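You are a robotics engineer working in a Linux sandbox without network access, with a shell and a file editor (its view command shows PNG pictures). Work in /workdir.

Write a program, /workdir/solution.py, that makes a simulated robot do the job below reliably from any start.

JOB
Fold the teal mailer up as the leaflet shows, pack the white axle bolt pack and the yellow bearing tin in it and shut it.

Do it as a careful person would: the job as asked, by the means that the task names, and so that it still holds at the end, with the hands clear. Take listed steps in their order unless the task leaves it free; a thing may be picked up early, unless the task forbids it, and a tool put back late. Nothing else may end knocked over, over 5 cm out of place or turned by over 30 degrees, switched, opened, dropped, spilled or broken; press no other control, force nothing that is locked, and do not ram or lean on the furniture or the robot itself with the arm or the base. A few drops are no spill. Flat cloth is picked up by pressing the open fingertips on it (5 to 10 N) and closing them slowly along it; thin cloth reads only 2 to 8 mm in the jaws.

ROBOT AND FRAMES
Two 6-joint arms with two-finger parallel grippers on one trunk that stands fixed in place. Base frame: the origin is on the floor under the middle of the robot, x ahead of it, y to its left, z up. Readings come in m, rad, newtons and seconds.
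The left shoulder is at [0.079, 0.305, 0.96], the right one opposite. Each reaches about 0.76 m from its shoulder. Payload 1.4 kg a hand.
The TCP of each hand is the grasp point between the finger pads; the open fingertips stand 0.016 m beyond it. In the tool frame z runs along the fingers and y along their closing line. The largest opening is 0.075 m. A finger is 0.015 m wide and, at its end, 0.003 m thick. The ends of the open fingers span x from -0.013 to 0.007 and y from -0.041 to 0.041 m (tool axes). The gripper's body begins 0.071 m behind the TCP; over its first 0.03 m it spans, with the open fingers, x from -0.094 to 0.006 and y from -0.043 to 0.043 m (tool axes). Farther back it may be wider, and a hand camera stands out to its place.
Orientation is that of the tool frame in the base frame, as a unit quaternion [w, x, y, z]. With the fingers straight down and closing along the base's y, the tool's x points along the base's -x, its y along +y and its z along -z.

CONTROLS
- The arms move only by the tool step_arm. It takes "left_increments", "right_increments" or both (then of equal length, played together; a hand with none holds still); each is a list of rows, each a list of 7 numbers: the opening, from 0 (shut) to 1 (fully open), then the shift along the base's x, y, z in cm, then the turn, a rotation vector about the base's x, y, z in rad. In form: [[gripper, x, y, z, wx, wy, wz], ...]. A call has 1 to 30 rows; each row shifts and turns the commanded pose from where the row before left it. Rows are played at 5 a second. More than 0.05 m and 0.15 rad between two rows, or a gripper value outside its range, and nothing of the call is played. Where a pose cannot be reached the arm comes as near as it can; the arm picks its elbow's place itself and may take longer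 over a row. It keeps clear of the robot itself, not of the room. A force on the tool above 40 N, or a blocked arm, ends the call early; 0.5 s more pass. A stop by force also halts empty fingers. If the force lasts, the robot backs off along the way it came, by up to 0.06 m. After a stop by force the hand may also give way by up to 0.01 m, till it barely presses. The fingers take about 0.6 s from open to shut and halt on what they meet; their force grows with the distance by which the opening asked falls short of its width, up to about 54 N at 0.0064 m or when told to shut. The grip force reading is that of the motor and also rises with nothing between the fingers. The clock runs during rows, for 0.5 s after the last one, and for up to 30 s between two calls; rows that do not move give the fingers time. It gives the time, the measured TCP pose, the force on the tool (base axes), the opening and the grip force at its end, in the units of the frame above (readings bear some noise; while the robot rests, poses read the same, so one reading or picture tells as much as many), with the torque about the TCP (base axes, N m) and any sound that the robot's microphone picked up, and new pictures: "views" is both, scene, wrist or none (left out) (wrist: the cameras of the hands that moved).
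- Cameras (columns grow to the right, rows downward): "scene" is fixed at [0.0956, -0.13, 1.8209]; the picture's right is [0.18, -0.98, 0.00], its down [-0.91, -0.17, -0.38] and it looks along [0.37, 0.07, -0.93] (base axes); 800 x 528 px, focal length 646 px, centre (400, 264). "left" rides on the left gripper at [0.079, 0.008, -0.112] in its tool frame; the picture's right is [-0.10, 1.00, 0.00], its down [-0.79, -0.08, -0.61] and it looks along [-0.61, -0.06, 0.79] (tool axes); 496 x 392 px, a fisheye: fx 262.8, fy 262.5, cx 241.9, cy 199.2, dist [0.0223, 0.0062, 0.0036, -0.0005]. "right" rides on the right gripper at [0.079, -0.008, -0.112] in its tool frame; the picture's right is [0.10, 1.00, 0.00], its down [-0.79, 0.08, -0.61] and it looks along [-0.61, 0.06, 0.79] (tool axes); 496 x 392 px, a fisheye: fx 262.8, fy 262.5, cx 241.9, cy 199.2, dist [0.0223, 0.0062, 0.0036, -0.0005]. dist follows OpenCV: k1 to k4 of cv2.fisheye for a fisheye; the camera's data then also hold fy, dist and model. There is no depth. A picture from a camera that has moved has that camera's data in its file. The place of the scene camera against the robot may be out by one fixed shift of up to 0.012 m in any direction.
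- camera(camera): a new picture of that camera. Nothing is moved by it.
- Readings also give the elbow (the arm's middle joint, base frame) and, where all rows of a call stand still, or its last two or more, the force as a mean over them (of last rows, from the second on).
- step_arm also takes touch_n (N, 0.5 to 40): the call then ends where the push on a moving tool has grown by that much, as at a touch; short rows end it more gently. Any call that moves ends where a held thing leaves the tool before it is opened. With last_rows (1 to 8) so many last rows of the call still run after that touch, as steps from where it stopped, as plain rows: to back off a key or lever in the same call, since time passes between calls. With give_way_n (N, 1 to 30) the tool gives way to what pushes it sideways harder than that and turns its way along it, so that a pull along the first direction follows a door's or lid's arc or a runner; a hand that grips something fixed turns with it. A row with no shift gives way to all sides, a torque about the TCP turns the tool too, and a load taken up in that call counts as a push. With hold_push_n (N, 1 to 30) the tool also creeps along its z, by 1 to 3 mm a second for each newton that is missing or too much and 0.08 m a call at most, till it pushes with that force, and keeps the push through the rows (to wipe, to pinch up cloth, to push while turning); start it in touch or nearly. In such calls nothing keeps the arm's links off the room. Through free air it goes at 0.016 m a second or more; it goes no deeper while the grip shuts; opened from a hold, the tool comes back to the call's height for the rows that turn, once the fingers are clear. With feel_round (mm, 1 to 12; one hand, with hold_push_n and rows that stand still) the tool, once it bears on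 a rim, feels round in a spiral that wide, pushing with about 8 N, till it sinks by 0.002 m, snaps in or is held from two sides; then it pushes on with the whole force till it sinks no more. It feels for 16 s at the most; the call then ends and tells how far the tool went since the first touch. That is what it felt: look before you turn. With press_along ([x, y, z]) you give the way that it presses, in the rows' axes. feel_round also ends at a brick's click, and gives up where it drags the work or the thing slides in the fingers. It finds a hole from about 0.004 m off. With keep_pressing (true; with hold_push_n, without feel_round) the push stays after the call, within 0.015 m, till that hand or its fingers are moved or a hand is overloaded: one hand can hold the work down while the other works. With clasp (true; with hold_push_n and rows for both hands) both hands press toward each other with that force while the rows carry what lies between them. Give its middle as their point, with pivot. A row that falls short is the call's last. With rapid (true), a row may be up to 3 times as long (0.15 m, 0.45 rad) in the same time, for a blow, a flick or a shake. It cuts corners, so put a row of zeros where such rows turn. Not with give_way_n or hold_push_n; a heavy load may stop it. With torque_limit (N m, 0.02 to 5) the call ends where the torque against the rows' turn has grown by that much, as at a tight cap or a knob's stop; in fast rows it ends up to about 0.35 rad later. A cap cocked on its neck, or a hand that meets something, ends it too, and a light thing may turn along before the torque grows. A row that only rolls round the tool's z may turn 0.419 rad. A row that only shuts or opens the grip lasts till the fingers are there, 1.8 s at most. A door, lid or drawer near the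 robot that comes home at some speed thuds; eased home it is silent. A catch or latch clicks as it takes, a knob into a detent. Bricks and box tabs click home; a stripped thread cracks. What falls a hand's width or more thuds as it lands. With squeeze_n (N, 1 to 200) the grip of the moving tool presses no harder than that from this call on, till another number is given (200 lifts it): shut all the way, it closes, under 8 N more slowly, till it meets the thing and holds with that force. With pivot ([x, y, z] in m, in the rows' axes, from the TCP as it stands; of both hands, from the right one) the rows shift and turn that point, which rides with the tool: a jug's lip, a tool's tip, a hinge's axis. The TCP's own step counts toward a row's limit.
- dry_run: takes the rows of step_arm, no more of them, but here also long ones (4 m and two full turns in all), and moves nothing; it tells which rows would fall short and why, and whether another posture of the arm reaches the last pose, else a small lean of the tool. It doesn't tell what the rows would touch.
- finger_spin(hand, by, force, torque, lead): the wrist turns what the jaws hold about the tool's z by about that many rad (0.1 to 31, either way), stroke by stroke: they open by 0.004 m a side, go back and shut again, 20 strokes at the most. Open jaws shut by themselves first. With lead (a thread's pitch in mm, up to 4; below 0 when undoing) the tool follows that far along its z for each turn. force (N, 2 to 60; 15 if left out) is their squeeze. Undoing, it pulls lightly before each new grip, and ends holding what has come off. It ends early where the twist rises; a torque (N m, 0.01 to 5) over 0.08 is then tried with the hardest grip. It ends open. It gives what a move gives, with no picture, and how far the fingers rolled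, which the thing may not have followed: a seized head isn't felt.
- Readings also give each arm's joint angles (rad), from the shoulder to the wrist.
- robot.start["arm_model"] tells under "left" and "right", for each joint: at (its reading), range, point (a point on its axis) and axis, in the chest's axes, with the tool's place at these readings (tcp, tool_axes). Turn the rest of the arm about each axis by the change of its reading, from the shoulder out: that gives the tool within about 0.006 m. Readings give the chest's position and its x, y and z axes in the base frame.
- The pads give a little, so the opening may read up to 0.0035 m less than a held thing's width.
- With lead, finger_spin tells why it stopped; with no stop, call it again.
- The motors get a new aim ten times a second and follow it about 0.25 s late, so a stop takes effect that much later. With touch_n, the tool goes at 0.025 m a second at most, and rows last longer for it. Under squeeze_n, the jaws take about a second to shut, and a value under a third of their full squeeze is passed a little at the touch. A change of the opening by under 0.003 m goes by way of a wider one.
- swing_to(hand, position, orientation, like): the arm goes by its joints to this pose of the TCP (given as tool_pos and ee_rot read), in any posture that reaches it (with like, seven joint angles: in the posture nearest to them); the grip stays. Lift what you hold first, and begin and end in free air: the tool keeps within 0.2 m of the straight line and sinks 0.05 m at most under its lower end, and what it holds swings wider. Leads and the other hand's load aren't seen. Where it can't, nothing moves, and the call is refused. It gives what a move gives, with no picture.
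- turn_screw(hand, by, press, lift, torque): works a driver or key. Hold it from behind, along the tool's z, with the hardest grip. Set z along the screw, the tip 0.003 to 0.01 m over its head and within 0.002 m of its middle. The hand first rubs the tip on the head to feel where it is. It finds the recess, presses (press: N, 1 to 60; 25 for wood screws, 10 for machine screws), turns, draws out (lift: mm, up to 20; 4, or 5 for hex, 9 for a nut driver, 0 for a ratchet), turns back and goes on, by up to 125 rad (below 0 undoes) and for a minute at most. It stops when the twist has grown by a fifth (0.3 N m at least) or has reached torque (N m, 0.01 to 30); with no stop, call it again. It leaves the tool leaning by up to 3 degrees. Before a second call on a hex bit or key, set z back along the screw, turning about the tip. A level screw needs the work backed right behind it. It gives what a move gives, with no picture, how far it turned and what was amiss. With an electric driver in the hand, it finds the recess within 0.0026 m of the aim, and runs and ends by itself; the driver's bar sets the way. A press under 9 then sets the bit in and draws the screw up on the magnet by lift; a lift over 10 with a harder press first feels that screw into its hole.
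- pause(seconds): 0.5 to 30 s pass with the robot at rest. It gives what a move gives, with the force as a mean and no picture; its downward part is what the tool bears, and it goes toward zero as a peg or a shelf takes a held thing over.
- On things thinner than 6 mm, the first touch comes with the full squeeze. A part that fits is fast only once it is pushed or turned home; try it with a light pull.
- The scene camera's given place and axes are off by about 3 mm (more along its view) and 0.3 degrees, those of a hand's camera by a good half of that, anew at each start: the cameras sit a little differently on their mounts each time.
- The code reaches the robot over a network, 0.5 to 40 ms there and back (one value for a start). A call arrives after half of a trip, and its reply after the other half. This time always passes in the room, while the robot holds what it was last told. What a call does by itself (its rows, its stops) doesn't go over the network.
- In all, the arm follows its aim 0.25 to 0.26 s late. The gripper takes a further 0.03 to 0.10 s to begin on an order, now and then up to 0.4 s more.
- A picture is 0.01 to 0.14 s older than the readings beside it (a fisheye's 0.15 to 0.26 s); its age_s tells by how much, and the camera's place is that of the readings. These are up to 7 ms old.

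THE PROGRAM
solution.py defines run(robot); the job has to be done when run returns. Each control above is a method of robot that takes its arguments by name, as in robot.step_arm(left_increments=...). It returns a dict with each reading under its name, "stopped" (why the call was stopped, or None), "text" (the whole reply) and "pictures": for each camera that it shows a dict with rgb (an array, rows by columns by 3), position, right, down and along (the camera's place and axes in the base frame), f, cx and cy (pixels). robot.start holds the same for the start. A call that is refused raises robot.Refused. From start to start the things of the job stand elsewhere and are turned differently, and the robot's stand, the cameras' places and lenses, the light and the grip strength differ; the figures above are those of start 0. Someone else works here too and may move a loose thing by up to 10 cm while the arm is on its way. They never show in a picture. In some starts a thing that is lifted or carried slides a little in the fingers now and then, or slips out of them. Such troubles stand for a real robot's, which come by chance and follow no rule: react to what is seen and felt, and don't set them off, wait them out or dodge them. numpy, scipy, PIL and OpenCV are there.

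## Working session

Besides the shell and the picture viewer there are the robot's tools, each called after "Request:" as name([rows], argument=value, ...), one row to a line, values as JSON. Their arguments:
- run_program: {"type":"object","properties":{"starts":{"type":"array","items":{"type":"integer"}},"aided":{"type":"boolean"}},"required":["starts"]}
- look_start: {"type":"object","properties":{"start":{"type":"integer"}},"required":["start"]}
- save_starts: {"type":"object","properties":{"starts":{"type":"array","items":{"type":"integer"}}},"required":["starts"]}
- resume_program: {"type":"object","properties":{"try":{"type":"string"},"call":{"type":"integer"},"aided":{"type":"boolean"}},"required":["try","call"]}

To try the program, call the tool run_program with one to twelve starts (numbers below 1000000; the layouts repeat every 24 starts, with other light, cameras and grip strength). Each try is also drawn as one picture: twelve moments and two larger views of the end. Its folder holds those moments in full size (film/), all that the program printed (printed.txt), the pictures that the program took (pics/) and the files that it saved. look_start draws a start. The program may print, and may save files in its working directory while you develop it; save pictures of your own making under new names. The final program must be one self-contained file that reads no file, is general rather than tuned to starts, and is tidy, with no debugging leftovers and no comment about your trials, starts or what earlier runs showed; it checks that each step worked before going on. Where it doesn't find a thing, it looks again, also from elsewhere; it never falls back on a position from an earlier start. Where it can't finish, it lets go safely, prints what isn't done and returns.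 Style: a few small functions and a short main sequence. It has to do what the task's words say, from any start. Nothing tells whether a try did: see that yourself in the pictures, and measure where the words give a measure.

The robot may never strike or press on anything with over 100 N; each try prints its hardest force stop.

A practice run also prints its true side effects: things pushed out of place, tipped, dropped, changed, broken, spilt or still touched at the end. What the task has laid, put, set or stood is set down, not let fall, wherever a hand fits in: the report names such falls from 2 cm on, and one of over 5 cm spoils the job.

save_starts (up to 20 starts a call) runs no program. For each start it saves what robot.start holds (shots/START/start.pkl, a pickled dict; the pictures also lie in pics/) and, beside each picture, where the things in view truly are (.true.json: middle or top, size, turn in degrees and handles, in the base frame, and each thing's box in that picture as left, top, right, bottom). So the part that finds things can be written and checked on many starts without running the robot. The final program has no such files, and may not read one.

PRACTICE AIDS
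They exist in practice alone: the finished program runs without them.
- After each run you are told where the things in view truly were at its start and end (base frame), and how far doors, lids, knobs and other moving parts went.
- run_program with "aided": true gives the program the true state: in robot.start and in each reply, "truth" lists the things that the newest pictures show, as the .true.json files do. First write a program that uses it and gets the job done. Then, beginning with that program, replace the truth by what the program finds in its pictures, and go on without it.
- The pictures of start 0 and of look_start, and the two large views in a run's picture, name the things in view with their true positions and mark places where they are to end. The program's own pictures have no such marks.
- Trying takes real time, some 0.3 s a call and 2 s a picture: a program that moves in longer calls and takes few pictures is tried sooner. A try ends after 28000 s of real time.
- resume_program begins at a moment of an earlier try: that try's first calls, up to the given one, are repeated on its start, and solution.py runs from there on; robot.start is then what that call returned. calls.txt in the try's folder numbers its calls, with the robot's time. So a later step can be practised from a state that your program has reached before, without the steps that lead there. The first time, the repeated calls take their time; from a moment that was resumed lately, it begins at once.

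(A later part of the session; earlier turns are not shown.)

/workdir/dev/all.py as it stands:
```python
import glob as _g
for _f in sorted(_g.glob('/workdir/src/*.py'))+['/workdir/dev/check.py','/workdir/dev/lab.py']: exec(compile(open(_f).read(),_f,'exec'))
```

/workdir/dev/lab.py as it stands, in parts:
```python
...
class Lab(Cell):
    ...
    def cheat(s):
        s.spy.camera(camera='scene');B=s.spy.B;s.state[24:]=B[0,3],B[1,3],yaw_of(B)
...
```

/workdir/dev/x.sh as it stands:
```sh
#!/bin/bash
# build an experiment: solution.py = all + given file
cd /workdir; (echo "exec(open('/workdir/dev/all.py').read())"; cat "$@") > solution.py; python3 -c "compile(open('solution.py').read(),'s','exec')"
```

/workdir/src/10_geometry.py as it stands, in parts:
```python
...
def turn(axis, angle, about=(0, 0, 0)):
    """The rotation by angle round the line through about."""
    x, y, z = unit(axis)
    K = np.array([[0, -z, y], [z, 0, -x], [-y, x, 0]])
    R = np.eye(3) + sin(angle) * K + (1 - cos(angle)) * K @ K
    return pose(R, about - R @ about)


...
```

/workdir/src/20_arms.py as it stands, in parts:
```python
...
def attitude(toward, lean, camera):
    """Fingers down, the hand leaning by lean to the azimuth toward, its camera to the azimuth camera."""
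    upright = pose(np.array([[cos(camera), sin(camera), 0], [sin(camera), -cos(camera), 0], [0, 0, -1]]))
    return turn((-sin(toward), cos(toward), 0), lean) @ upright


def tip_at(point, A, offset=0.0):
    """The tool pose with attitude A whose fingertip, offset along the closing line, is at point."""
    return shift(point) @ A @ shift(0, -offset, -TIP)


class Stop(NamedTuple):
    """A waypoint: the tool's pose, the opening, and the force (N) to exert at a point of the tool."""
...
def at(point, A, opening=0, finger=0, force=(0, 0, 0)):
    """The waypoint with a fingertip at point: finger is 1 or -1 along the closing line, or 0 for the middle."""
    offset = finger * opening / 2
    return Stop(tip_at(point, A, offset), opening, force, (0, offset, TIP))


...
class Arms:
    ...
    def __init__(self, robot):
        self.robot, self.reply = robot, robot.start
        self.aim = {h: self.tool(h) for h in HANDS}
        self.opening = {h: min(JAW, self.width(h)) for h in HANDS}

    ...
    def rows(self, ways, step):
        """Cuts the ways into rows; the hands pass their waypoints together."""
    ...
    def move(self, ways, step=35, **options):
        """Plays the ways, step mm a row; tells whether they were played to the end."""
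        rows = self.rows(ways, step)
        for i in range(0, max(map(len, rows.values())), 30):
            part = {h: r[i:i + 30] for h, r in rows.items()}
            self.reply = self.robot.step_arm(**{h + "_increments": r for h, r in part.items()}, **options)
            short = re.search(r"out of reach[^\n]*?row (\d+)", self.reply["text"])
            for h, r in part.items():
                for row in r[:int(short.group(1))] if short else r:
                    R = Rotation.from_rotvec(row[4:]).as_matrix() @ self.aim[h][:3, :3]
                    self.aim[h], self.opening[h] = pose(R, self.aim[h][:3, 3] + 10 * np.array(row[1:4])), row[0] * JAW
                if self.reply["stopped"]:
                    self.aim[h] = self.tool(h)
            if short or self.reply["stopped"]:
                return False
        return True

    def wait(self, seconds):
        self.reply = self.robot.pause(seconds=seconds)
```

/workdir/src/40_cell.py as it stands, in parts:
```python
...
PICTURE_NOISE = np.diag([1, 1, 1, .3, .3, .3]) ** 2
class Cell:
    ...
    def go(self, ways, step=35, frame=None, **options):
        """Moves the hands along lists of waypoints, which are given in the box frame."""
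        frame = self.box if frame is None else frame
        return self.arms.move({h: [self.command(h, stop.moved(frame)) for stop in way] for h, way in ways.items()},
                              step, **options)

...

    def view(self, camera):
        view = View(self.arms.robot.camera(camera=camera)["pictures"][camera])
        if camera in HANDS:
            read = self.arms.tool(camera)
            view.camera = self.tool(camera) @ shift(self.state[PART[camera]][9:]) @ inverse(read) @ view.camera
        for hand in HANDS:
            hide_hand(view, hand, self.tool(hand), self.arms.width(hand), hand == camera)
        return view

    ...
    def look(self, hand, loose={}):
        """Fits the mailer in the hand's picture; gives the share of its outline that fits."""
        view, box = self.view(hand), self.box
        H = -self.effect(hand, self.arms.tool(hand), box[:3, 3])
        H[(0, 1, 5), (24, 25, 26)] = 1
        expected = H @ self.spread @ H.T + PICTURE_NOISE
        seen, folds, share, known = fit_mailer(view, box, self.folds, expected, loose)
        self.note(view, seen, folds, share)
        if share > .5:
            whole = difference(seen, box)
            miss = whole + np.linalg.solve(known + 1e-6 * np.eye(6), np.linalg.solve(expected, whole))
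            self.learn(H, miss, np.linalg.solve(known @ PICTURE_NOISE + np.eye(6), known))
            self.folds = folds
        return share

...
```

```bash
cd /workdir && python3 - <<'E'
s=open('src/40_cell.py').read()
s=s.replace('''    def view(self, camera):
''','''    def view(self, camera):
        self.arms.settle()
''')
s=s.replace("expected = H @ self.spread @ H.T + PICTURE_NOISE","expected = H @ self.spread @ H.T + 6 * PICTURE_NOISE")
open('src/40_cell.py','w').write(s)
s=open('src/20_arms.py').read()
s=s.replace("self.robot, self.reply = robot, robot.start","self.robot, self.reply, self.resting = robot, robot.start, True")
s=s.replace("        rows = self.rows(ways, step)\n","        rows, self.resting = self.rows(ways, step), False\n")
s=s.replace('''        self.reply = self.robot.pause(seconds=seconds)
''','''        self.reply, self.resting = self.robot.pause(seconds=seconds), True

    def settle(self):
        if not self.resting:
            self.wait(.6)
''')
open('src/20_arms.py','w').write(s)
E
cat > dev/e9.py <<'E'
def run(robot):
    c=Lab(robot);c.cheat()
    for tw,le,cam in((0,25,-80),(-70,20,-10),(-30,5,-50)):
        c.go({h:[at((s*140,-20,90),attitude(tw if s>0 else 180-tw,le,cam if s>0 else 180-cam),75)] for h,s in SIDE.items()})
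        c.look('left');c.look('right')
    A=attitude(-90,2.3,0)
    c.go({'left':[at((-250,20,200),attitude(0,0,-90))],'right':[at((45,-49,60),A,75,-1),at((45,-49,12),A,75,-1)]})
    c.look('right');c.say('above',['right'],finger=-1)
    def P(ph,w,g,N,off,v=-49): return Stop(turn(U,-ph,np.array([45,v,3]))@tip_at((45,v,3),A,-w/2),g,(0,0,-N),(0,off,TIP))
    def say(t): c.say(t,['right'],['front'],-1,'right');print(c.arms.reply['right_moment'],c.arms.reply['right_gripper_force'])
    c.go({'right':[P(0,75,75,0,0),P(0,75,75,20,-5)]},step=8);say('pressed')
    c.go({'right':[P(0,70,67,20,-5,-52)]*3+[P(0,70,67,20,-30,-52)]},step=8);say('shut')
    c.go({'right':[P(10,69,67,20,-40,-52)]},step=8);say('10')
    c.go({'right':[P(18,67,63.5,20,-40,-53)]},step=8);say('18')
    c.go({'right':[P(28,66,63.5,20,-40,-53)]},step=8);say('28')
E
dev/x.sh dev/e9.py
```

```text
(no output)
```

Request:
run_program(starts=[4], aided=true)

```text
start 4: the program ran to its end; ended at 22 s after 26 calls; force stops 0; side effects: mailer is still touched; picture: runs/021_start4/film.png
truly, at the start (base frame, m): teal mailer middle [0.408, -0.007, 0.741], turned -87.0 degrees; white axle bolt pack middle [0.44, -0.298, 0.751], turned -17.0 degrees; teal mailer inside top [0.412, -0.006, 0.743], turned -87.0 degrees; yellow bearing tin middle [0.468, 0.393, 0.75], turned 156.0 degrees; teal mailer right front ear middle [0.325, -0.133, 0.741], turned to -0.0 degrees (shut 90.0, open 0.0); teal mailer left inner wall middle [0.398, 0.186, 0.741], turned to 0.0 degrees (shut 90.0, open 0.0); teal mailer front wall middle [0.318, -0.011, 0.741], turned to 0.0 degrees (shut 90.0, open 0.0); teal mailer left wall top middle [0.4, 0.154, 0.741], turned to 0.0 degrees (shut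 90.0, open 0.0); teal mailer left front ear middle [0.313, 0.111, 0.741], turned to -0.0 degrees (shut 90.0, open 0.0); teal mailer left outer wall middle [0.402, 0.121, 0.741], turned to 0.0 degrees (shut 90.0, open 0.0); teal mailer right outer wall middle [0.415, -0.134, 0.741], turned to 0.0 degrees (shut 90.0, open 0.0); teal mailer right wall top middle [0.417, -0.167, 0.741], turned to 0.0 degrees (shut 90.0, open 0.0); teal mailer right inner wall middle [0.418, -0.199, 0.741], turned to 0.0 degrees (shut 90.0, open 0.0); teal mailer left back ear middle [0.492, 0.12, 0.741], turned to 0.0 degrees (shut 90.0, open 0.0); teal mailer right back ear middle [0.504, -0.124, 0.741], turned to 0.0 degrees (shut 90.0, open 0.0); teal mailer back wall middle [0.499, -0.002, 0.741], turned to -0.0 degrees (shut 90.0, open 0.0)
truly, at the end (base frame, m): teal mailer middle [0.408, -0.006, 0.741], turned -87.0 degrees; white axle bolt pack middle [0.44, -0.298, 0.751], turned -17.0 degrees; yellow bearing tin middle [0.468, 0.393, 0.75], turned 156.0 degrees; teal mailer front wall middle [0.317, -0.011, 0.741], turned to 0.0 degrees (shut 90.0, open 0.0); teal mailer right front ear middle [0.324, -0.133, 0.742], turned to 0.0 degrees (shut 90.0, open 0.0); teal mailer right outer wall middle [0.414, -0.134, 0.742], turned to 0.3 degrees (shut 90.0, open 0.0); teal mailer right wall top middle [0.416, -0.167, 0.742], turned to 0.0 degrees (shut 90.0, open 0.0); teal mailer right inner wall middle [0.418, -0.199, 0.742], turned to 0.0 degrees (shut 90.0, open 0.0); teal mailer left front ear middle [0.312, 0.111, 0.742], turned to 0.0 degrees (shut 90.0, open 0.0); teal mailer back wall middle [0.499, -0.002, 0.742], turned to -0.0 degrees (shut 90.0, open 0.0); teal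 mailer right back ear middle [0.504, -0.124, 0.742], turned to 0.0 degrees (shut 90.0, open 0.0); teal mailer left outer wall middle [0.402, 0.121, 0.742], turned to 0.1 degrees (shut 90.0, open 0.0); teal mailer left inner wall middle [0.398, 0.187, 0.742], turned to -0.0 degrees (shut 90.0, open 0.0); teal mailer left wall top middle [0.4, 0.154, 0.742], turned to -0.0 degrees (shut 90.0, open 0.0); teal mailer left back ear middle [0.492, 0.12, 0.742], turned to -0.0 degrees (shut 90.0, open 0.0); teal mailer lid middle [0.588, 0.003, 0.742], turned to -0.0 degrees (shut 90.0, open 0.0)
truly, parts that move: teal mailer right front ear turns from 90 (shut) to 0 (open) degrees: -0 at the start, -0 to -0 on the way, 0 at the end; teal mailer left inner wall turns from 90 (shut) to 0 (open) degrees: 0 at the start, 0 to 0 on the way, -0 at the end; teal mailer front wall turns from 90 (shut) to 0 (open) degrees: 0 at the start, 0 to 10.5 on the way, 0 at the end; teal mailer left wall top turns from 90 (shut) to 0 (open) degrees: 0 at the start, 0 to 0 on the way, -0 at the end; teal mailer left front ear turns from 90 (shut) to 0 (open) degrees: -0 at the start, -0 to -0 on the way, 0 at the end; teal mailer left outer wall turns from 90 (shut) to 0 (open) degrees: 0 at the start, 0 to 0.1 on the way, 0.1 at the end; teal mailer right outer wall turns from 90 (shut) to 0 (open) degrees: 0 at the start, 0 to 0.3 on the way, 0.3 at the end; teal mailer right wall top turns from 90 (shut) to 0 (open) degrees: 0 at the start, 0 to 0 on the way, 0 at the end
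  look1 l 0.92 moved(2,4,1.2) 
  look2 r 0.92 moved(0,-1,0.3) 
  look3 l 0.93 moved(0,-0,-0.7) 
  look4 r 0.94 moved(-0,-0,-0.3) 
  look5 l 0.92 moved(-0,-0,0.0) 
  look6 r 0.92 moved(0,-0,-0.0) 
  look7 r 0.84 moved(-0,-0,-0.0) 
#16 t14 above: r[44, -49, 15] w75 F[1, 0, 0] box(-3,-2,-1) 
#18 t16 pressed: r[43, -51, 5] w75 F[1, 1, 24] box(-4,-2,-1) front=0
[0.08, 0.41, -0.01] 0.0
#20 t18 shut: r[44, -54, 5] w69 F[1, -1, 25] box(-3,-3,-1) front=0
[0.31, -0.39, -0.17] 12.7
#22 t20 10: r[45, -53, 5] w69 F[1, -4, 22] box(-3,-3,-1) front=10
[0.3, -1.15, 0.03] 10.9
#24 t21 18: r[44, -56, 5] w64 F[2, -2, 21] box(-4,-2,-1) front=0
[0.3, -0.84, 0.02] 0.1
#26 t22 28: r[43, -55, 6] w63 F[0, 0, 21] box(-4,-2,-1) front=0
[0.25, -0.7, 0.03] 0.1
```

```bash
cd /workdir && ls -la . src dev runs
```

```text
.:
total 40
drwxr-xr-x  8 agent agent 4096 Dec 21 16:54 .
drwxr-xr-x 22 root  root  4096 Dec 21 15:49 ..
drwxr-xr-x  2 agent agent 4096 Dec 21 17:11 dev
drwxr-xr-x  2 agent agent 4096 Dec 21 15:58 pics
drwxr-xr-x 22 agent agent 4096 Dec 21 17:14 runs
drwxr-xr-x 26 agent agent 4096 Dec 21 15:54 shots
-rw-r--r--  1 agent agent 1107 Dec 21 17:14 solution.py
drwxr-xr-x  2 agent agent 4096 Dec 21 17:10 src
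drwxr-xr-x  3 agent agent 4096 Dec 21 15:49 start0

dev:
total 96
drwxr-xr-x 2 agent agent 4096 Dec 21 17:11 .
drwxr-xr-x 8 agent agent 4096 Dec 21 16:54 ..
-rw-r--r-- 1 agent agent  155 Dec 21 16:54 all.py
-rw-r--r-- 1 agent agent 3644 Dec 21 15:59 base0.py
-rw-r--r-- 1 agent agent  407 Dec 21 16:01 cam0.py
-rw-r--r-- 1 agent agent 5498 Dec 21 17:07 check.py
-rw-r--r-- 1 agent agent  899 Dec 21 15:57 e1.py
-rw-r--r-- 1 agent agent  567 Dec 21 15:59 e2.py
-rw-r--r-- 1 agent agent  795 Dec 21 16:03 e3.py
-rw-r--r-- 1 agent agent 1224 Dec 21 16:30 e4.py
-rw-r--r-- 1 agent agent  712 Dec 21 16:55 e5.py
-rw-r--r-- 1 agent agent  956 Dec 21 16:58 e6.py
-rw-r--r-- 1 agent agent  884 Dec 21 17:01 e7.py
-rw-r--r-- 1 agent agent  723 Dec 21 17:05 e8.py
-rw-r--r-- 1 agent agent 1066 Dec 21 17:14 e9.py
-rw-r--r-- 1 agent agent 1123 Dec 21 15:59 kin0.py
-rw-r--r-- 1 agent agent 4216 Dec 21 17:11 lab.py
-rw-r--r-- 1 agent agent  651 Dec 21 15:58 mont.py
-rw-r--r-- 1 agent agent  522 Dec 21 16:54 p1.py
-rw-r--r-- 1 agent agent 1665 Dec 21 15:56 rect.py
-rw-r--r-- 1 agent agent  735 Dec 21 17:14 t.py
-rwxr-xr-x 1 agent agent  214 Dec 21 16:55 x.sh

runs:
total 88
drwxr-xr-x 22 agent agent 4096 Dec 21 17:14 .
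drwxr-xr-x  8 agent agent 4096 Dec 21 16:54 ..
drwxr-xr-x  4 agent agent 4096 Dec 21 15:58 003_start0
drwxr-xr-x  4 agent agent 4096 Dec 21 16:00 004_start4
drwxr-xr-x  4 agent agent 4096 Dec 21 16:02 005_start4
drwxr-xr-x  4 agent agent 4096 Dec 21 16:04 006_start4
drwxr-xr-x  4 agent agent 4096 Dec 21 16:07 007_start4
drwxr-xr-x  4 agent agent 4096 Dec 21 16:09 008_start4
drwxr-xr-x  4 agent agent 4096 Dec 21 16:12 009_start4
drwxr-xr-x  4 agent agent 4096 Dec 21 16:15 010_start4
drwxr-xr-x  4 agent agent 4096 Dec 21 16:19 011_start4
drwxr-xr-x  4 agent agent 4096 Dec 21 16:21 012_start4
drwxr-xr-x  4 agent agent 4096 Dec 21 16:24 013_start4
drwxr-xr-x  4 agent agent 4096 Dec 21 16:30 014_start4
drwxr-xr-x  4 agent agent 4096 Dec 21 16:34 015_start4
drwxr-xr-x  4 agent agent 4096 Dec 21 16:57 016_start4
drwxr-xr-x  4 agent agent 4096 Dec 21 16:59 017_start4
drwxr-xr-x  4 agent agent 4096 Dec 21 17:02 018_start4
drwxr-xr-x  4 agent agent 4096 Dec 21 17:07 019_start17
drwxr-xr-x  4 agent agent 4096 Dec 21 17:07 019_start4
drwxr-xr-x  4 agent agent 4096 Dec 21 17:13 020_start4
drwxr-xr-x  4 agent agent 4096 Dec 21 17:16 021_start4

src:
total 40
drwxr-xr-x 2 agent agent  4096 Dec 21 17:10 .
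drwxr-xr-x 8 agent agent  4096 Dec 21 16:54 ..
-rw-r--r-- 1 agent agent  4053 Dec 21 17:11 10_geometry.py
-rw-r--r-- 1 agent agent  6688 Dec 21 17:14 20_arms.py
-rw-r--r-- 1 agent agent 10751 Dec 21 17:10 30_vision.py
-rw-r--r-- 1 agent agent  4167 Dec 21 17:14 40_cell.py
```

```bash
cd /workdir && cat src/10_geometry.py src/20_arms.py
```

```text
import re
from typing import NamedTuple

import cv2
import numpy as np
from scipy.linalg import block_diag
from scipy.spatial.transform import Rotation

# Lengths are in mm and angles in degrees; only the Arms class speaks the robot's units.
# The box frame sits on the table under the middle of the mailer's floor:
# u runs to the right side wall, v to the lid, w up.
U, V, W = np.eye(3)
HANDS = ("left", "right")
SIDE = {"left": -1, "right": 1}
TABLE = 740.0
CARD = 3.0
JAW = 75.0
TIP = 16.0


# ---------------------------------------------------------------- geometry

def unit(v):
    v = np.asarray(v, float)
    return v / np.linalg.norm(v)


def sin(a):
    return np.sin(np.radians(a))


def cos(a):
    return np.cos(np.radians(a))


def wrap(a, period=360):
    return (a + period / 2) % period - period / 2


def pose(R=np.eye(3), p=(0, 0, 0)):
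    T = np.eye(4)
    T[:3, :3], T[:3, 3] = R, p
    return T


def turn(axis, angle, about=(0, 0, 0)):
    """The rotation by angle round the line through about."""
    x, y, z = unit(axis)
    K = np.array([[0, -z, y], [z, 0, -x], [-y, x, 0]])
    R = np.eye(3) + sin(angle) * K + (1 - cos(angle)) * K @ K
    return pose(R, about - R @ about)


def shift(*p):
    return pose(p=np.ravel(p))


def inverse(T):
    return pose(T[:3, :3].T, -T[:3, :3].T @ T[:3, 3])


def apply(T, points):
    return np.asarray(points, float) @ T[:3, :3].T + T[:3, 3]


def on_table(x, y, yaw):
    return shift(x, y, TABLE) @ turn(W, yaw)


def yaw_of(T):
    return np.degrees(np.arctan2(T[1, 0], T[0, 0]))


def rotvec(R):
    return Rotation.from_matrix(R[:3, :3]).as_rotvec()


def nudged(T, twist):
    """T shifted by twist[:3] and turned in place by the rotation vector twist[3:]."""
    return pose(Rotation.from_rotvec(twist[3:], degrees=True).as_matrix() @ T[:3, :3], T[:3, 3] + twist[:3])


def difference(A, B):
    """The twist that takes B to A."""
    return np.r_[A[:3, 3] - B[:3, 3], np.degrees(rotvec(A @ inverse(B)))]


# ---------------------------------------------------------------- the mailer

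def mirrored(half):
    return half + [(-u, v) for u, v in half[::-1]]


def build_panels():
    """name: (parent, a point of the crease, the way outward, outline), all as the blank lies flat."""
    panels = {
        "floor": (None, (0, 0), (0, 1), mirrored([(98, -61.5), (98, 61.5)])),
        "front": ("floor", (0, -61.5), (0, -1),
                  mirrored([(0.1, -110), (7.5, -113), (11, -120.5), (95, -120.5), (95, -61.5)])),
        "back": ("floor", (0, 61.5), (0, 1), mirrored([(95, 61.5), (95, 120.5)])),
        "lid": ("back", (0, 120.5), (0, 1), mirrored([(88.5, 120.5), (88.5, 240)])),
        "tuck": ("lid", (0, 240), (0, 1),
                 mirrored([(82.5, 240), (82.5, 273), (80, 282.5), (72.5, 290), (63, 292.5)])),
    }
    ear = [(95, 64.5), (152, 64.5), (152, 102), (129, 116), (95, 118.5)]
    wing = [(87, 122.5), (99, 127), (112, 138), (126, 154), (137.5, 175), (137.5, 217), (87, 234)]
    for side, s in SIDE.items():
        for name, parent, u0, outline in (
                ("front ear", "front", 95, [(u, -v) for u, v in ear]),
                ("back ear", "back", 95, ear),
                ("wing", "lid", 87, wing),
                ("outer", "floor", 98, [(98, -61.5), (157.3, -61.5), (157.3, 61.5), (98, 61.5)]),
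                ("top", side + " outer", 157.3, [(157.3, -58.5), (164, -58.5), (164, 58.5), (157.3, 58.5)]),
                ("inner", side + " top", 164, [(164, -58), (221.5, -55), (221.5, 55), (164, 58)])):
            panels[f"{side} {name}"] = (parent, (s * u0, 0), (s, 0), [(s * u, v) for u, v in outline])
    return panels


PANELS = build_panels()


def panel_poses(folds):
    """For each panel the map from the flat blank (w = 0 in the middle of the card) to the box frame."""
    poses = {"floor": shift(0, 0, CARD / 2)}
    for name, (parent, crease, out, _) in PANELS.items():
        if parent:
            poses[name] = poses[parent] @ turn((out[1], -out[0], 0), folds.get(name, 0), np.array([*crease, 0.]))
    return poses


# ---------------------------------------------------------------- the arms

JOINT_LOW = np.array([-2.58, -1.53, .035, -1.535, .035, -2.059])
JOINT_HIGH = np.array([3.01, 2.059, 3.05, 1.535, 3.106, 2.059])
JOINT_STIFFNESS = (80, 80, 70, 13, 12, 12)


def joints(hand, T):
    """The joint angles (rad) for a tool pose and the places of elbow and wrist, or None."""
    s, x, z = -SIDE[hand], T[:3, 0], T[:3, 2]
    upper, fore = 264.0, 252.2
    wrist, base = T[:3, 3] - 166 * z - 44.5 * x, np.array([60, 300 * s, 960.])
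    swing = np.arctan2(wrist[1] - base[1], wrist[0] - base[0])
    out = np.array([np.cos(swing), np.sin(swing), 0])
    across = np.array([-out[1], out[0], 0])
    link = unit(z - across * (z @ across))
    knuckle, shoulder = wrist - 74 * link, base + 20 * out
    reach, rise = (knuckle - shoulder) @ out, (knuckle - shoulder)[2]
    span = np.hypot(reach, rise)
    if span >= upper + fore:
        return None
    up = np.arctan2(rise, reach) + np.arccos(np.clip((upper ** 2 + span ** 2 - fore ** 2) / (2 * upper * span), -1, 1))
    elbow = shoulder + upper * (np.cos(up) * out + np.sin(up) * W)
    down = np.arctan2((knuckle - elbow)[2], (knuckle - elbow) @ out)
    x0 = np.cross(across, link)
    q = [-s * swing, np.pi / 2 - up, up - down + .2405,
         wrap(down - np.arctan2(link[2], link @ out), 2 * np.pi) - .2405,
         np.pi / 2 + s * np.arcsin(np.clip(z @ across, -1, 1)),
         -s * np.arctan2(x @ np.cross(z, x0), x @ x0)]
    return np.array(q), (elbow, knuckle, wrist)


def joint_room(hand, T):
    """How far (rad) the arm stays from its nearest joint limit at a tool pose."""
    found = joints(hand, T)
    return -9 if found is None else min((found[0] - JOINT_LOW).min(), (JOINT_HIGH - found[0]).min())


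def joint_axes(hand, T):
    """Each joint's axis as (direction, point), from the shoulder to the wrist."""
    found = joints(hand, T)
    if found is None:
        return [(W, T[:3, 3])] * 6
    elbow, knuckle, wrist = found[1]
    base = np.array([60, -300 * SIDE[hand], 960.])
    across = unit(np.cross(W, wrist - base))
    return [(W, base), (across, base), (across, elbow), (across, knuckle),
            (unit(np.cross(across, wrist - knuckle)), wrist), (T[:3, 2], wrist)]


def straining(hand, T, force, point):
    """What to command so that the soft arm stands at T and exerts force (N) at point."""
    twist = np.zeros(6)
    for (axis, origin), stiffness in zip(joint_axes(hand, T), JOINT_STIFFNESS):
        angle = np.cross(point - origin, force) @ axis / 1000 / stiffness
        twist += angle * np.r_[np.cross(axis, T[:3, 3] - origin), np.degrees(axis)]
    return nudged(T, twist)


def attitude(toward, lean, camera):
    """Fingers down, the hand leaning by lean to the azimuth toward, its camera to the azimuth camera."""
    upright = pose(np.array([[cos(camera), sin(camera), 0], [sin(camera), -cos(camera), 0], [0, 0, -1]]))
    return turn((-sin(toward), cos(toward), 0), lean) @ upright


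def tip_at(point, A, offset=0.0):
    """The tool pose with attitude A whose fingertip, offset along the closing line, is at point."""
    return shift(point) @ A @ shift(0, -offset, -TIP)


class Stop(NamedTuple):
    """A waypoint: the tool's pose, the opening, and the force (N) to exert at a point of the tool."""
    pose: np.ndarray
    opening: float = 0
    force: tuple = (0, 0, 0)
    point: tuple = (0, 0, TIP)

    def moved(self, T):
        return self._replace(pose=T @ self.pose, force=T[:3, :3] @ self.force)


def at(point, A, opening=0, finger=0, force=(0, 0, 0)):
    """The waypoint with a fingertip at point: finger is 1 or -1 along the closing line, or 0 for the middle."""
    offset = finger * opening / 2
    return Stop(tip_at(point, A, offset), opening, force, (0, offset, TIP))


def between(A, B, t):
    R = Rotation.from_rotvec(t * rotvec(B @ inverse(A))).as_matrix() @ A[:3, :3]
    return pose(R, A[:3, 3] + t * (B[:3, 3] - A[:3, 3]))


class Arms:
    """Moves the hands along lists of (pose, opening) and keeps track of what was commanded."""

    def __init__(self, robot):
        self.robot, self.reply, self.resting = robot, robot.start, True
        self.aim = {h: self.tool(h) for h in HANDS}
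        self.opening = {h: min(JAW, self.width(h)) for h in HANDS}

    def tool(self, hand):
        w, x, y, z = self.reply[hand + "_ee_rot"]
        return pose(Rotation.from_quat([x, y, z, w]).as_matrix(), 1000 * np.array(self.reply[hand + "_tool_pos"]))

    def width(self, hand):
        return 1000 * self.reply[hand + "_width"]

    def rows(self, ways, step):
        """Cuts the ways into rows; the hands pass their waypoints together."""
        rows = {h: [] for h in ways}
        at = {h: (self.aim[h], self.opening[h]) for h in ways}
        for i in range(max(map(len, ways.values()))):
            legs = {}
            for h, way in ways.items():
                T, opening = way[i] if i < len(way) else at[h]
                T, opening = at[h][0] if T is None else T, at[h][1] if opening is None else opening
                legs[h] = np.r_[T[:3, 3] - at[h][0][:3, 3], rotvec(T @ inverse(at[h][0]))]
                at[h] = T, opening
            n = max(1, *(int(np.ceil(max(np.linalg.norm(d[:3]) / step, np.linalg.norm(d[3:]) / min(.14, step / 150))))
                         for d in legs.values()))
            for h, d in legs.items():
                rows[h] += [[at[h][1] / JAW, *map(float, d[:3] / n / 10), *map(float, d[3:] / n)]] * n
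        return rows

    def move(self, ways, step=35, **options):
        """Plays the ways, step mm a row; tells whether they were played to the end."""
        rows, self.resting = self.rows(ways, step), False
        for i in range(0, max(map(len, rows.values())), 30):
            part = {h: r[i:i + 30] for h, r in rows.items()}
            self.reply = self.robot.step_arm(**{h + "_increments": r for h, r in part.items()}, **options)
            short = re.search(r"out of reach[^\n]*?row (\d+)", self.reply["text"])
            for h, r in part.items():
                for row in r[:int(short.group(1))] if short else r:
                    R = Rotation.from_rotvec(row[4:]).as_matrix() @ self.aim[h][:3, :3]
                    self.aim[h], self.opening[h] = pose(R, self.aim[h][:3, 3] + 10 * np.array(row[1:4])), row[0] * JAW
                if self.reply["stopped"]:
                    self.aim[h] = self.tool(h)
            if short or self.reply["stopped"]:
                return False
        return True

    def wait(self, seconds):
        self.reply, self.resting = self.robot.pause(seconds=seconds), True

    def settle(self):
        if not self.resting:
            self.wait(.6)
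```

```bash
cd /workdir && cat src/30_vision.py src/40_cell.py
```

```text
# ---------------------------------------------------------------- pictures

class View:
    """One picture with its camera."""

    def __init__(self, picture):
        self.camera = pose(np.c_[picture["right"], picture["down"], picture["along"]],
                           1000 * np.array(picture["position"]))
        self.focal = np.array([picture["f"], picture.get("fy", picture["f"])])
        self.centre = np.array([picture["cx"], picture["cy"]]) - .5
        self.lens = picture.get("dist")
        self.rgb = cv2.GaussianBlur(picture["rgb"].astype(np.float32), (0, 0), .7)
        r, g, b = np.moveaxis(self.rgb, 2, 0)
        self.teal = (g - r) / (g + r + 12)
        self.light = np.log(g + b + 12)
        self.hidden = np.zeros(g.shape, np.uint8)

    def bend(self, angle):
        k, t = self.lens, angle ** 2
        return angle * (1 + t * (k[0] + t * (k[1] + t * (k[2] + t * k[3]))))

    def pixels(self, points):
        q = apply(inverse(self.camera), points)
        if self.lens is None:
            return self.centre + self.focal * q[..., :2] / np.maximum(q[..., 2:], 1)
        radius = np.linalg.norm(q[..., :2], axis=-1, keepdims=True) + 1e-9
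        return self.centre + self.focal * q[..., :2] / radius * self.bend(np.arctan2(radius, q[..., 2:]))

    def rays(self, pixels):
        q = (np.asarray(pixels, float) - self.centre) / self.focal
        ahead = np.ones_like(q[..., :1])
        if self.lens is not None:
            angle = radius = np.linalg.norm(q, axis=-1, keepdims=True) + 1e-9
            for _ in range(5):
                angle = angle * radius / self.bend(angle)
            q, ahead = q / radius * np.sin(angle), np.cos(angle)
        return np.concatenate([q, ahead], -1) @ self.camera[:3, :3].T

    def sample(self, image, pixels, outside=0):
        at = np.asarray(pixels, np.float32).reshape(len(pixels), -1, 2)
        how = cv2.INTER_NEAREST if image.dtype == np.uint8 else cv2.INTER_LINEAR
        found = cv2.remap(image, at, None, how, borderMode=cv2.BORDER_CONSTANT, borderValue=outside)
        return found.reshape(np.shape(pixels)[:-1] + image.shape[2:])

    def hide(self, points):
        """Marks what lies behind the convex hull of the points as unknown."""
        points = points[apply(inverse(self.camera), points)[:, 2] > 5]
        if len(points) > 2:
            cv2.fillConvexPoly(self.hidden, cv2.convexHull(np.int32(self.pixels(points).clip(-3000, 3000))), 1)


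def block(x, y, z):
    return np.array([(a, b, c) for a in np.linspace(*x, 3) for b in np.linspace(*y, 3) for c in np.linspace(*z, 3)])


def hide_hand(view, hand, T, width, own):
    """Hides the hand and its arm in the view; own tells that the camera rides on this hand."""
    m = 1.5 if own else 8
    for s in (-1, 1):
        levels = [block((back - m, 6 + m), (s * (width / 2 - m), s * (width / 2 + thick + m)), (z + m, z + m))
                  for z, back, thick in ((16, -3, 1), (9, -11, 4), (-24, -38, 14), (-66, -97, 27))]
        for lower, upper in zip(levels, levels[1:]):
            view.hide(apply(T, np.vstack([lower, upper])))
    for y in range(-45, 45, 15):
        view.hide(apply(T, block((-100 - m, 6 + m), (y - m, y + 15 + m), (-100, -66 + m))))
    found = None if own else joints(hand, T)
    if found:
        elbow, knuckle, wrist = found[1]
        ball = block((-38, 38), (-38, 38), (-38, 38))
        view.hide(apply(T, block((-20, 105), (-25, 25), (-140, -95))))
        chain = [np.array([80, -300 * SIDE[hand], 960]), elbow, knuckle, wrist, apply(T, [-44, 0, -100])]
        for a, b in zip(chain, chain[1:]):
            view.hide(np.vstack([a + ball, (a + b) / 2 + ball, b + ball]))


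# ---------------------------------------------------------------- the mailer in pictures

NAMES = list(PANELS)


def build_outline(spacing=4.0):
    """Points along all panel borders: place, way along, way out, panel; and a map of the flat blank."""
    place, along, out, owner = [], [], [], []
    flat = np.full((1000, 1000), -1, np.int8)
    for k, (_, _, _, outline) in enumerate(PANELS.values()):
        corners = np.array(outline, float)
        cv2.fillPoly(flat, [np.int32(8 * (2 * corners + (500, 300)))], k, shift=3)
        hand = np.sign(cv2.contourArea(np.float32(corners), True))
        for a, b in zip(corners, np.roll(corners, -1, 0)):
            n = int(np.linalg.norm(b - a) / spacing)
            for t in (np.arange(n) + .5) / max(n, 1):
                d = unit(b - a)
                place.append([*(a + t * (b - a)), 0])
                along.append([*d, 0])
                out.append([hand * d[1], -hand * d[0], 0])
                owner.append(k)
    return np.array(place), np.array(along), np.array(out), np.array(owner), flat


EDGE_PLACE, EDGE_ALONG, EDGE_OUT, EDGE_OWNER, FLAT = build_outline()
CARRIES = np.eye(len(NAMES), dtype=bool)
for child, name in enumerate(NAMES[1:], 1):
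    CARRIES[:, child] |= CARRIES[:, NAMES.index(PANELS[name][0])]


def placed_panels(view, box, folds):
    """The pose of each panel's face that is turned to the camera, and which face it is (1: inner)."""
    poses = [box @ T for T in panel_poses(folds).values()]
    faces = np.array([np.sign((view.camera[:3, 3] - T[:3, 3]) @ T[:3, 2]) for T in poses])
    return np.array([T @ shift(0, 0, f * CARD / 2) for T, f in zip(poses, faces)]), faces


def cast(view, poses, pixels):
    """The panel that each pixel shows, or -1."""
    rays = view.rays(pixels)
    seen, depth = np.full(len(rays), -1), np.full(len(rays), np.inf)
    for k, T in enumerate(poses):
        eye, way = apply(inverse(T), view.camera[:3, 3]), rays @ T[:3, :3]
        t = -eye[2] / np.where(way[:, 2] == 0, 1e-9, way[:, 2])
        cell = np.rint((2 * (eye[:2] + t[:, None] * way[:, :2]) + (500, 300)).clip(0, 999)).astype(int)
        hit = (t > 0) & (t < depth) & (FLAT[cell[:, 1], cell[:, 0]] == k)
        seen[hit], depth[hit] = k, t[hit]
    return seen


def visible_edges(view, box, folds):
    """The border points in sight: place, pixel, pixel normal, panel, and the panel beyond (-1: none)."""
    poses, faces = placed_panels(view, box, folds)
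    R = poses[EDGE_OWNER, :3, :3]
    place = np.einsum("nij,nj->ni", R, EDGE_PLACE) + poses[EDGE_OWNER, :3, 3]
    pixel = view.pixels(place)
    along, out = (view.pixels(place + np.einsum("nij,nj->ni", R, way)) - pixel for way in (EDGE_ALONG, EDGE_OUT))
    normal = along[:, ::-1] * (1, -1) / (np.linalg.norm(along, axis=1, keepdims=True) + 1e-9)
    normal *= np.sign((normal * out).sum(1, keepdims=True))
    keep = view.sample(view.hidden, pixel, 1) == 0
    place, pixel, normal, owner = place[keep], pixel[keep], normal[keep], EDGE_OWNER[keep]
    if not keep.any():
        return place, pixel, normal, owner, owner
    inner, beyond, farther = cast(view, poses, np.vstack([pixel + d * normal for d in (-1.5, 2, 6)])).reshape(3, -1)
    beyond = np.where(beyond < 0, farther, beyond)
    facing = poses[:, :3, 2] * faces[:, None]
    alike = (beyond >= 0) & (faces[owner] == faces[beyond]) & ((facing[owner] * facing[beyond]).sum(1) > cos(25))
    keep = (inner == owner) & ~alike
    return place[keep], pixel[keep], normal[keep], owner[keep], beyond[keep]


def edge_strengths(view, pixel, normal, beyond, reach):
    """How much each step along the normals, up to reach pixels, looks like the border: 0 to 1."""
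    line = pixel[:, None] + np.arange(-reach - 3, reach + 4)[:, None] * normal[:, None]
    teal, light = view.sample(view.teal, line), view.sample(view.light, line)
    covered = view.sample(view.hidden, line, 1) > 0
    inside, outside = teal[:, :-6], teal[:, 6:]
    rim = (teal[:, 2:-4] - teal[:, 4:-2]) / .12 * (outside < .09)
    step = abs(light[:, 2:-4] - light[:, 4:-2] + light[:, 1:-5] - light[:, 5:-1]) / .4 * (outside > .09)
    strength = np.where(beyond[:, None] < 0, rim, step) * (inside > .12) * ~(covered[:, :-6] | covered[:, 6:])
    return strength.clip(0, None)


def find_edges(view, pixel, normal, beyond, reach):
    """How far along its normal each border point truly lies, and the trust in it."""
    strength = edge_strengths(view, pixel, normal, beyond, reach)
    steps = np.arange(-reach, reach + 1)
    peak = (strength >= np.roll(strength, 1, 1)) & (strength >= np.roll(strength, -1, 1))
    best = (np.minimum(strength, 1) * peak * (1 - .5 * abs(steps) / reach) + .01 * strength).argmax(1)
    a, b, c = (strength[np.arange(len(best)), (best + d).clip(0, 2 * reach)] for d in (-1, 0, 1))
    offset = steps[best] + ((c - a) / (2 * np.maximum(2 * b - a - c, 1e-6))).clip(-.5, .5)
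    return offset, np.where(b > .25, np.minimum(b, 1), 0) * np.where(beyond < 0, 1, .5)


def fit_mailer(view, box, folds, spread, loose, reaches=(30, 20, 14, 9, 6, 4, 3, 3)):
    """Draws the model onto the picture's edges.

    spread is the covariance of the box's shift and turn, loose tells how far each crease may be off.
    Gives the box, the folds, the share of outline points that fit, and what the picture tells of the box.
    """
    folds, creases = dict(folds), [NAMES.index(n) for n in loose]
    prior = block_diag(np.linalg.inv(spread), *[d ** -2. for d in loose.values()])
    moved = np.zeros(len(prior))
    for reach in reaches:
        place, pixel, normal, owner, beyond = visible_edges(view, box, folds)
        if len(place) < 12:
            return box, folds, 0.0, np.zeros((6, 6))
        offset, trust = find_edges(view, pixel, normal, beyond, reach)
        trust = trust * np.where(beyond < 0, 1, min(1, (6 / reach) ** 2))
        pull = np.stack([((view.pixels(place + e) - pixel) * normal).sum(1) for e in np.eye(3)], 1)
        columns = [pull, np.radians(np.cross(place - box[:3, 3], pull))]
        poses = panel_poses(folds)
        for k in creases:
            _, crease, out, _ = PANELS[NAMES[k]]
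            T = box @ poses[NAMES[k]]
            swing = np.cross(T[:3, :3] @ (out[1], -out[0], 0), place - apply(T, [*crease, 0]))
            columns.append(np.radians((swing * pull).sum(1) * CARRIES[k, owner])[:, None])
        J, change = np.hstack(columns), np.zeros(len(prior))
        for scale in np.geomspace(reach, max(reach / 5, .8), 6):
            weight = trust / (1 + ((offset - J @ change) / scale) ** 2) ** 2 / (3 * scale) ** 2
            known = (J.T * weight) @ J + prior
            change = np.linalg.solve(known, (J.T * weight) @ offset - prior @ moved)
        moved += change
        box = nudged(box, change[:6])
        for k, d in zip(creases, change[6:]):
            folds[NAMES[k]] = folds.get(NAMES[k], 0) + d
    fits = (trust > 0) & (abs(offset - J @ change) < 1.6)
    share = fits[beyond < 0].sum() / ((beyond < 0).sum() + 10)
    return box, folds, share, np.linalg.inv(np.linalg.inv(known)[:6, :6]) - prior[:6, :6]


# ---------------------------------------------------------------- what is known of hands and mailer

# One Kalman filter holds each arm's errors (joint zeros, foot, camera seat) and the mailer's x, y and yaw.
ARM_SPREAD = [.6, .6, .8, 3.5, 2.5, 4.5, 12, 12, 8, 2, 2, 2]
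PART = {"left": slice(0, 12), "right": slice(12, 24)}
PICTURE_NOISE = np.diag([1, 1, 1, .3, .3, .3]) ** 2


class Cell:
    """The robot and the mailer: moves in true poses and learns from every hand picture."""

    def __init__(self, arms):
        self.arms, self.folds = arms, {}
        self.state = np.zeros(27)
        self.spread = np.diag(np.array(2 * ARM_SPREAD + [20, 20, 3], float) ** 2)
        for hand in HANDS:
            T = tip_at((400, -200 * SIDE[hand], 850), attitude(0, 0, 180))
            self.learn(self.effect(hand, T, T[:3, 3])[:3], np.zeros(3), np.eye(3) / 5 ** 2)

    @property
    def box(self):
        return on_table(*self.state[24:])

    def effect(self, hand, T, about):
        """How the arm's errors shift and turn the hand's camera round a point."""
        H = np.zeros((6, 27))
        turns = [np.r_[np.radians(np.cross(axis, about - point)), axis] for axis, point in joint_axes(hand, T)]
        H[:, PART[hand]] = np.c_[np.transpose(turns), np.eye(6, 3), np.r_[T[:3, :3], np.zeros((3, 3))]]
        return H

    def learn(self, H, miss, known):
        gain = self.spread @ H.T @ np.linalg.solve(known @ H @ self.spread @ H.T + np.eye(len(H)), known)
        self.state = self.state + gain @ miss
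        self.spread = self.spread - gain @ H @ self.spread

    def truly(self, hand, T):
        """Where the tool is when it reads T."""
        errors = self.state[PART[hand]]
        for (axis, point), angle in list(zip(joint_axes(hand, T), errors))[::-1]:
            T = turn(axis, angle, point) @ T
        return shift(errors[6:9]) @ T

    def reading_for(self, hand, wanted):
        T = wanted
        for _ in range(3):
            T = nudged(T, difference(wanted, self.truly(hand, T)))
        return T

    def tool(self, hand):
        return self.truly(hand, self.arms.tool(hand))

    def command(self, hand, stop):
        T = self.reading_for(hand, stop.pose)
        return straining(hand, T, stop.force, apply(T, stop.point)), stop.opening

    def go(self, ways, step=35, frame=None, **options):
        """Moves the hands along lists of waypoints, which are given in the box frame."""
        frame = self.box if frame is None else frame
        return self.arms.move({h: [self.command(h, stop.moved(frame)) for stop in way] for h, way in ways.items()},
                              step, **options)

    def grip(self, hand, opening, **options):
        self.arms.move({hand: [(None, opening)]}, **options)

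    def view(self, camera):
        self.arms.settle()
        view = View(self.arms.robot.camera(camera=camera)["pictures"][camera])
        if camera in HANDS:
            read = self.arms.tool(camera)
            view.camera = self.tool(camera) @ shift(self.state[PART[camera]][9:]) @ inverse(read) @ view.camera
        for hand in HANDS:
            hide_hand(view, hand, self.tool(hand), self.arms.width(hand), hand == camera)
        return view

    def disturbed(self, distance, angle):
        self.spread[24:, 24:] += np.diag([distance, distance, angle]) ** 2

    def look(self, hand, loose={}):
        """Fits the mailer in the hand's picture; gives the share of its outline that fits."""
        view, box = self.view(hand), self.box
        H = -self.effect(hand, self.arms.tool(hand), box[:3, 3])
        H[(0, 1, 5), (24, 25, 26)] = 1
        expected = H @ self.spread @ H.T + 6 * PICTURE_NOISE
        seen, folds, share, known = fit_mailer(view, box, self.folds, expected, loose)
        self.note(view, seen, folds, share)
        if share > .5:
            whole = difference(seen, box)
            miss = whole + np.linalg.solve(known + 1e-6 * np.eye(6), np.linalg.solve(expected, whole))
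            self.learn(H, miss, np.linalg.solve(known @ PICTURE_NOISE + np.eye(6), known))
            self.folds = folds
        return share

    def note(self, view, seen, folds, share):
        pass
```

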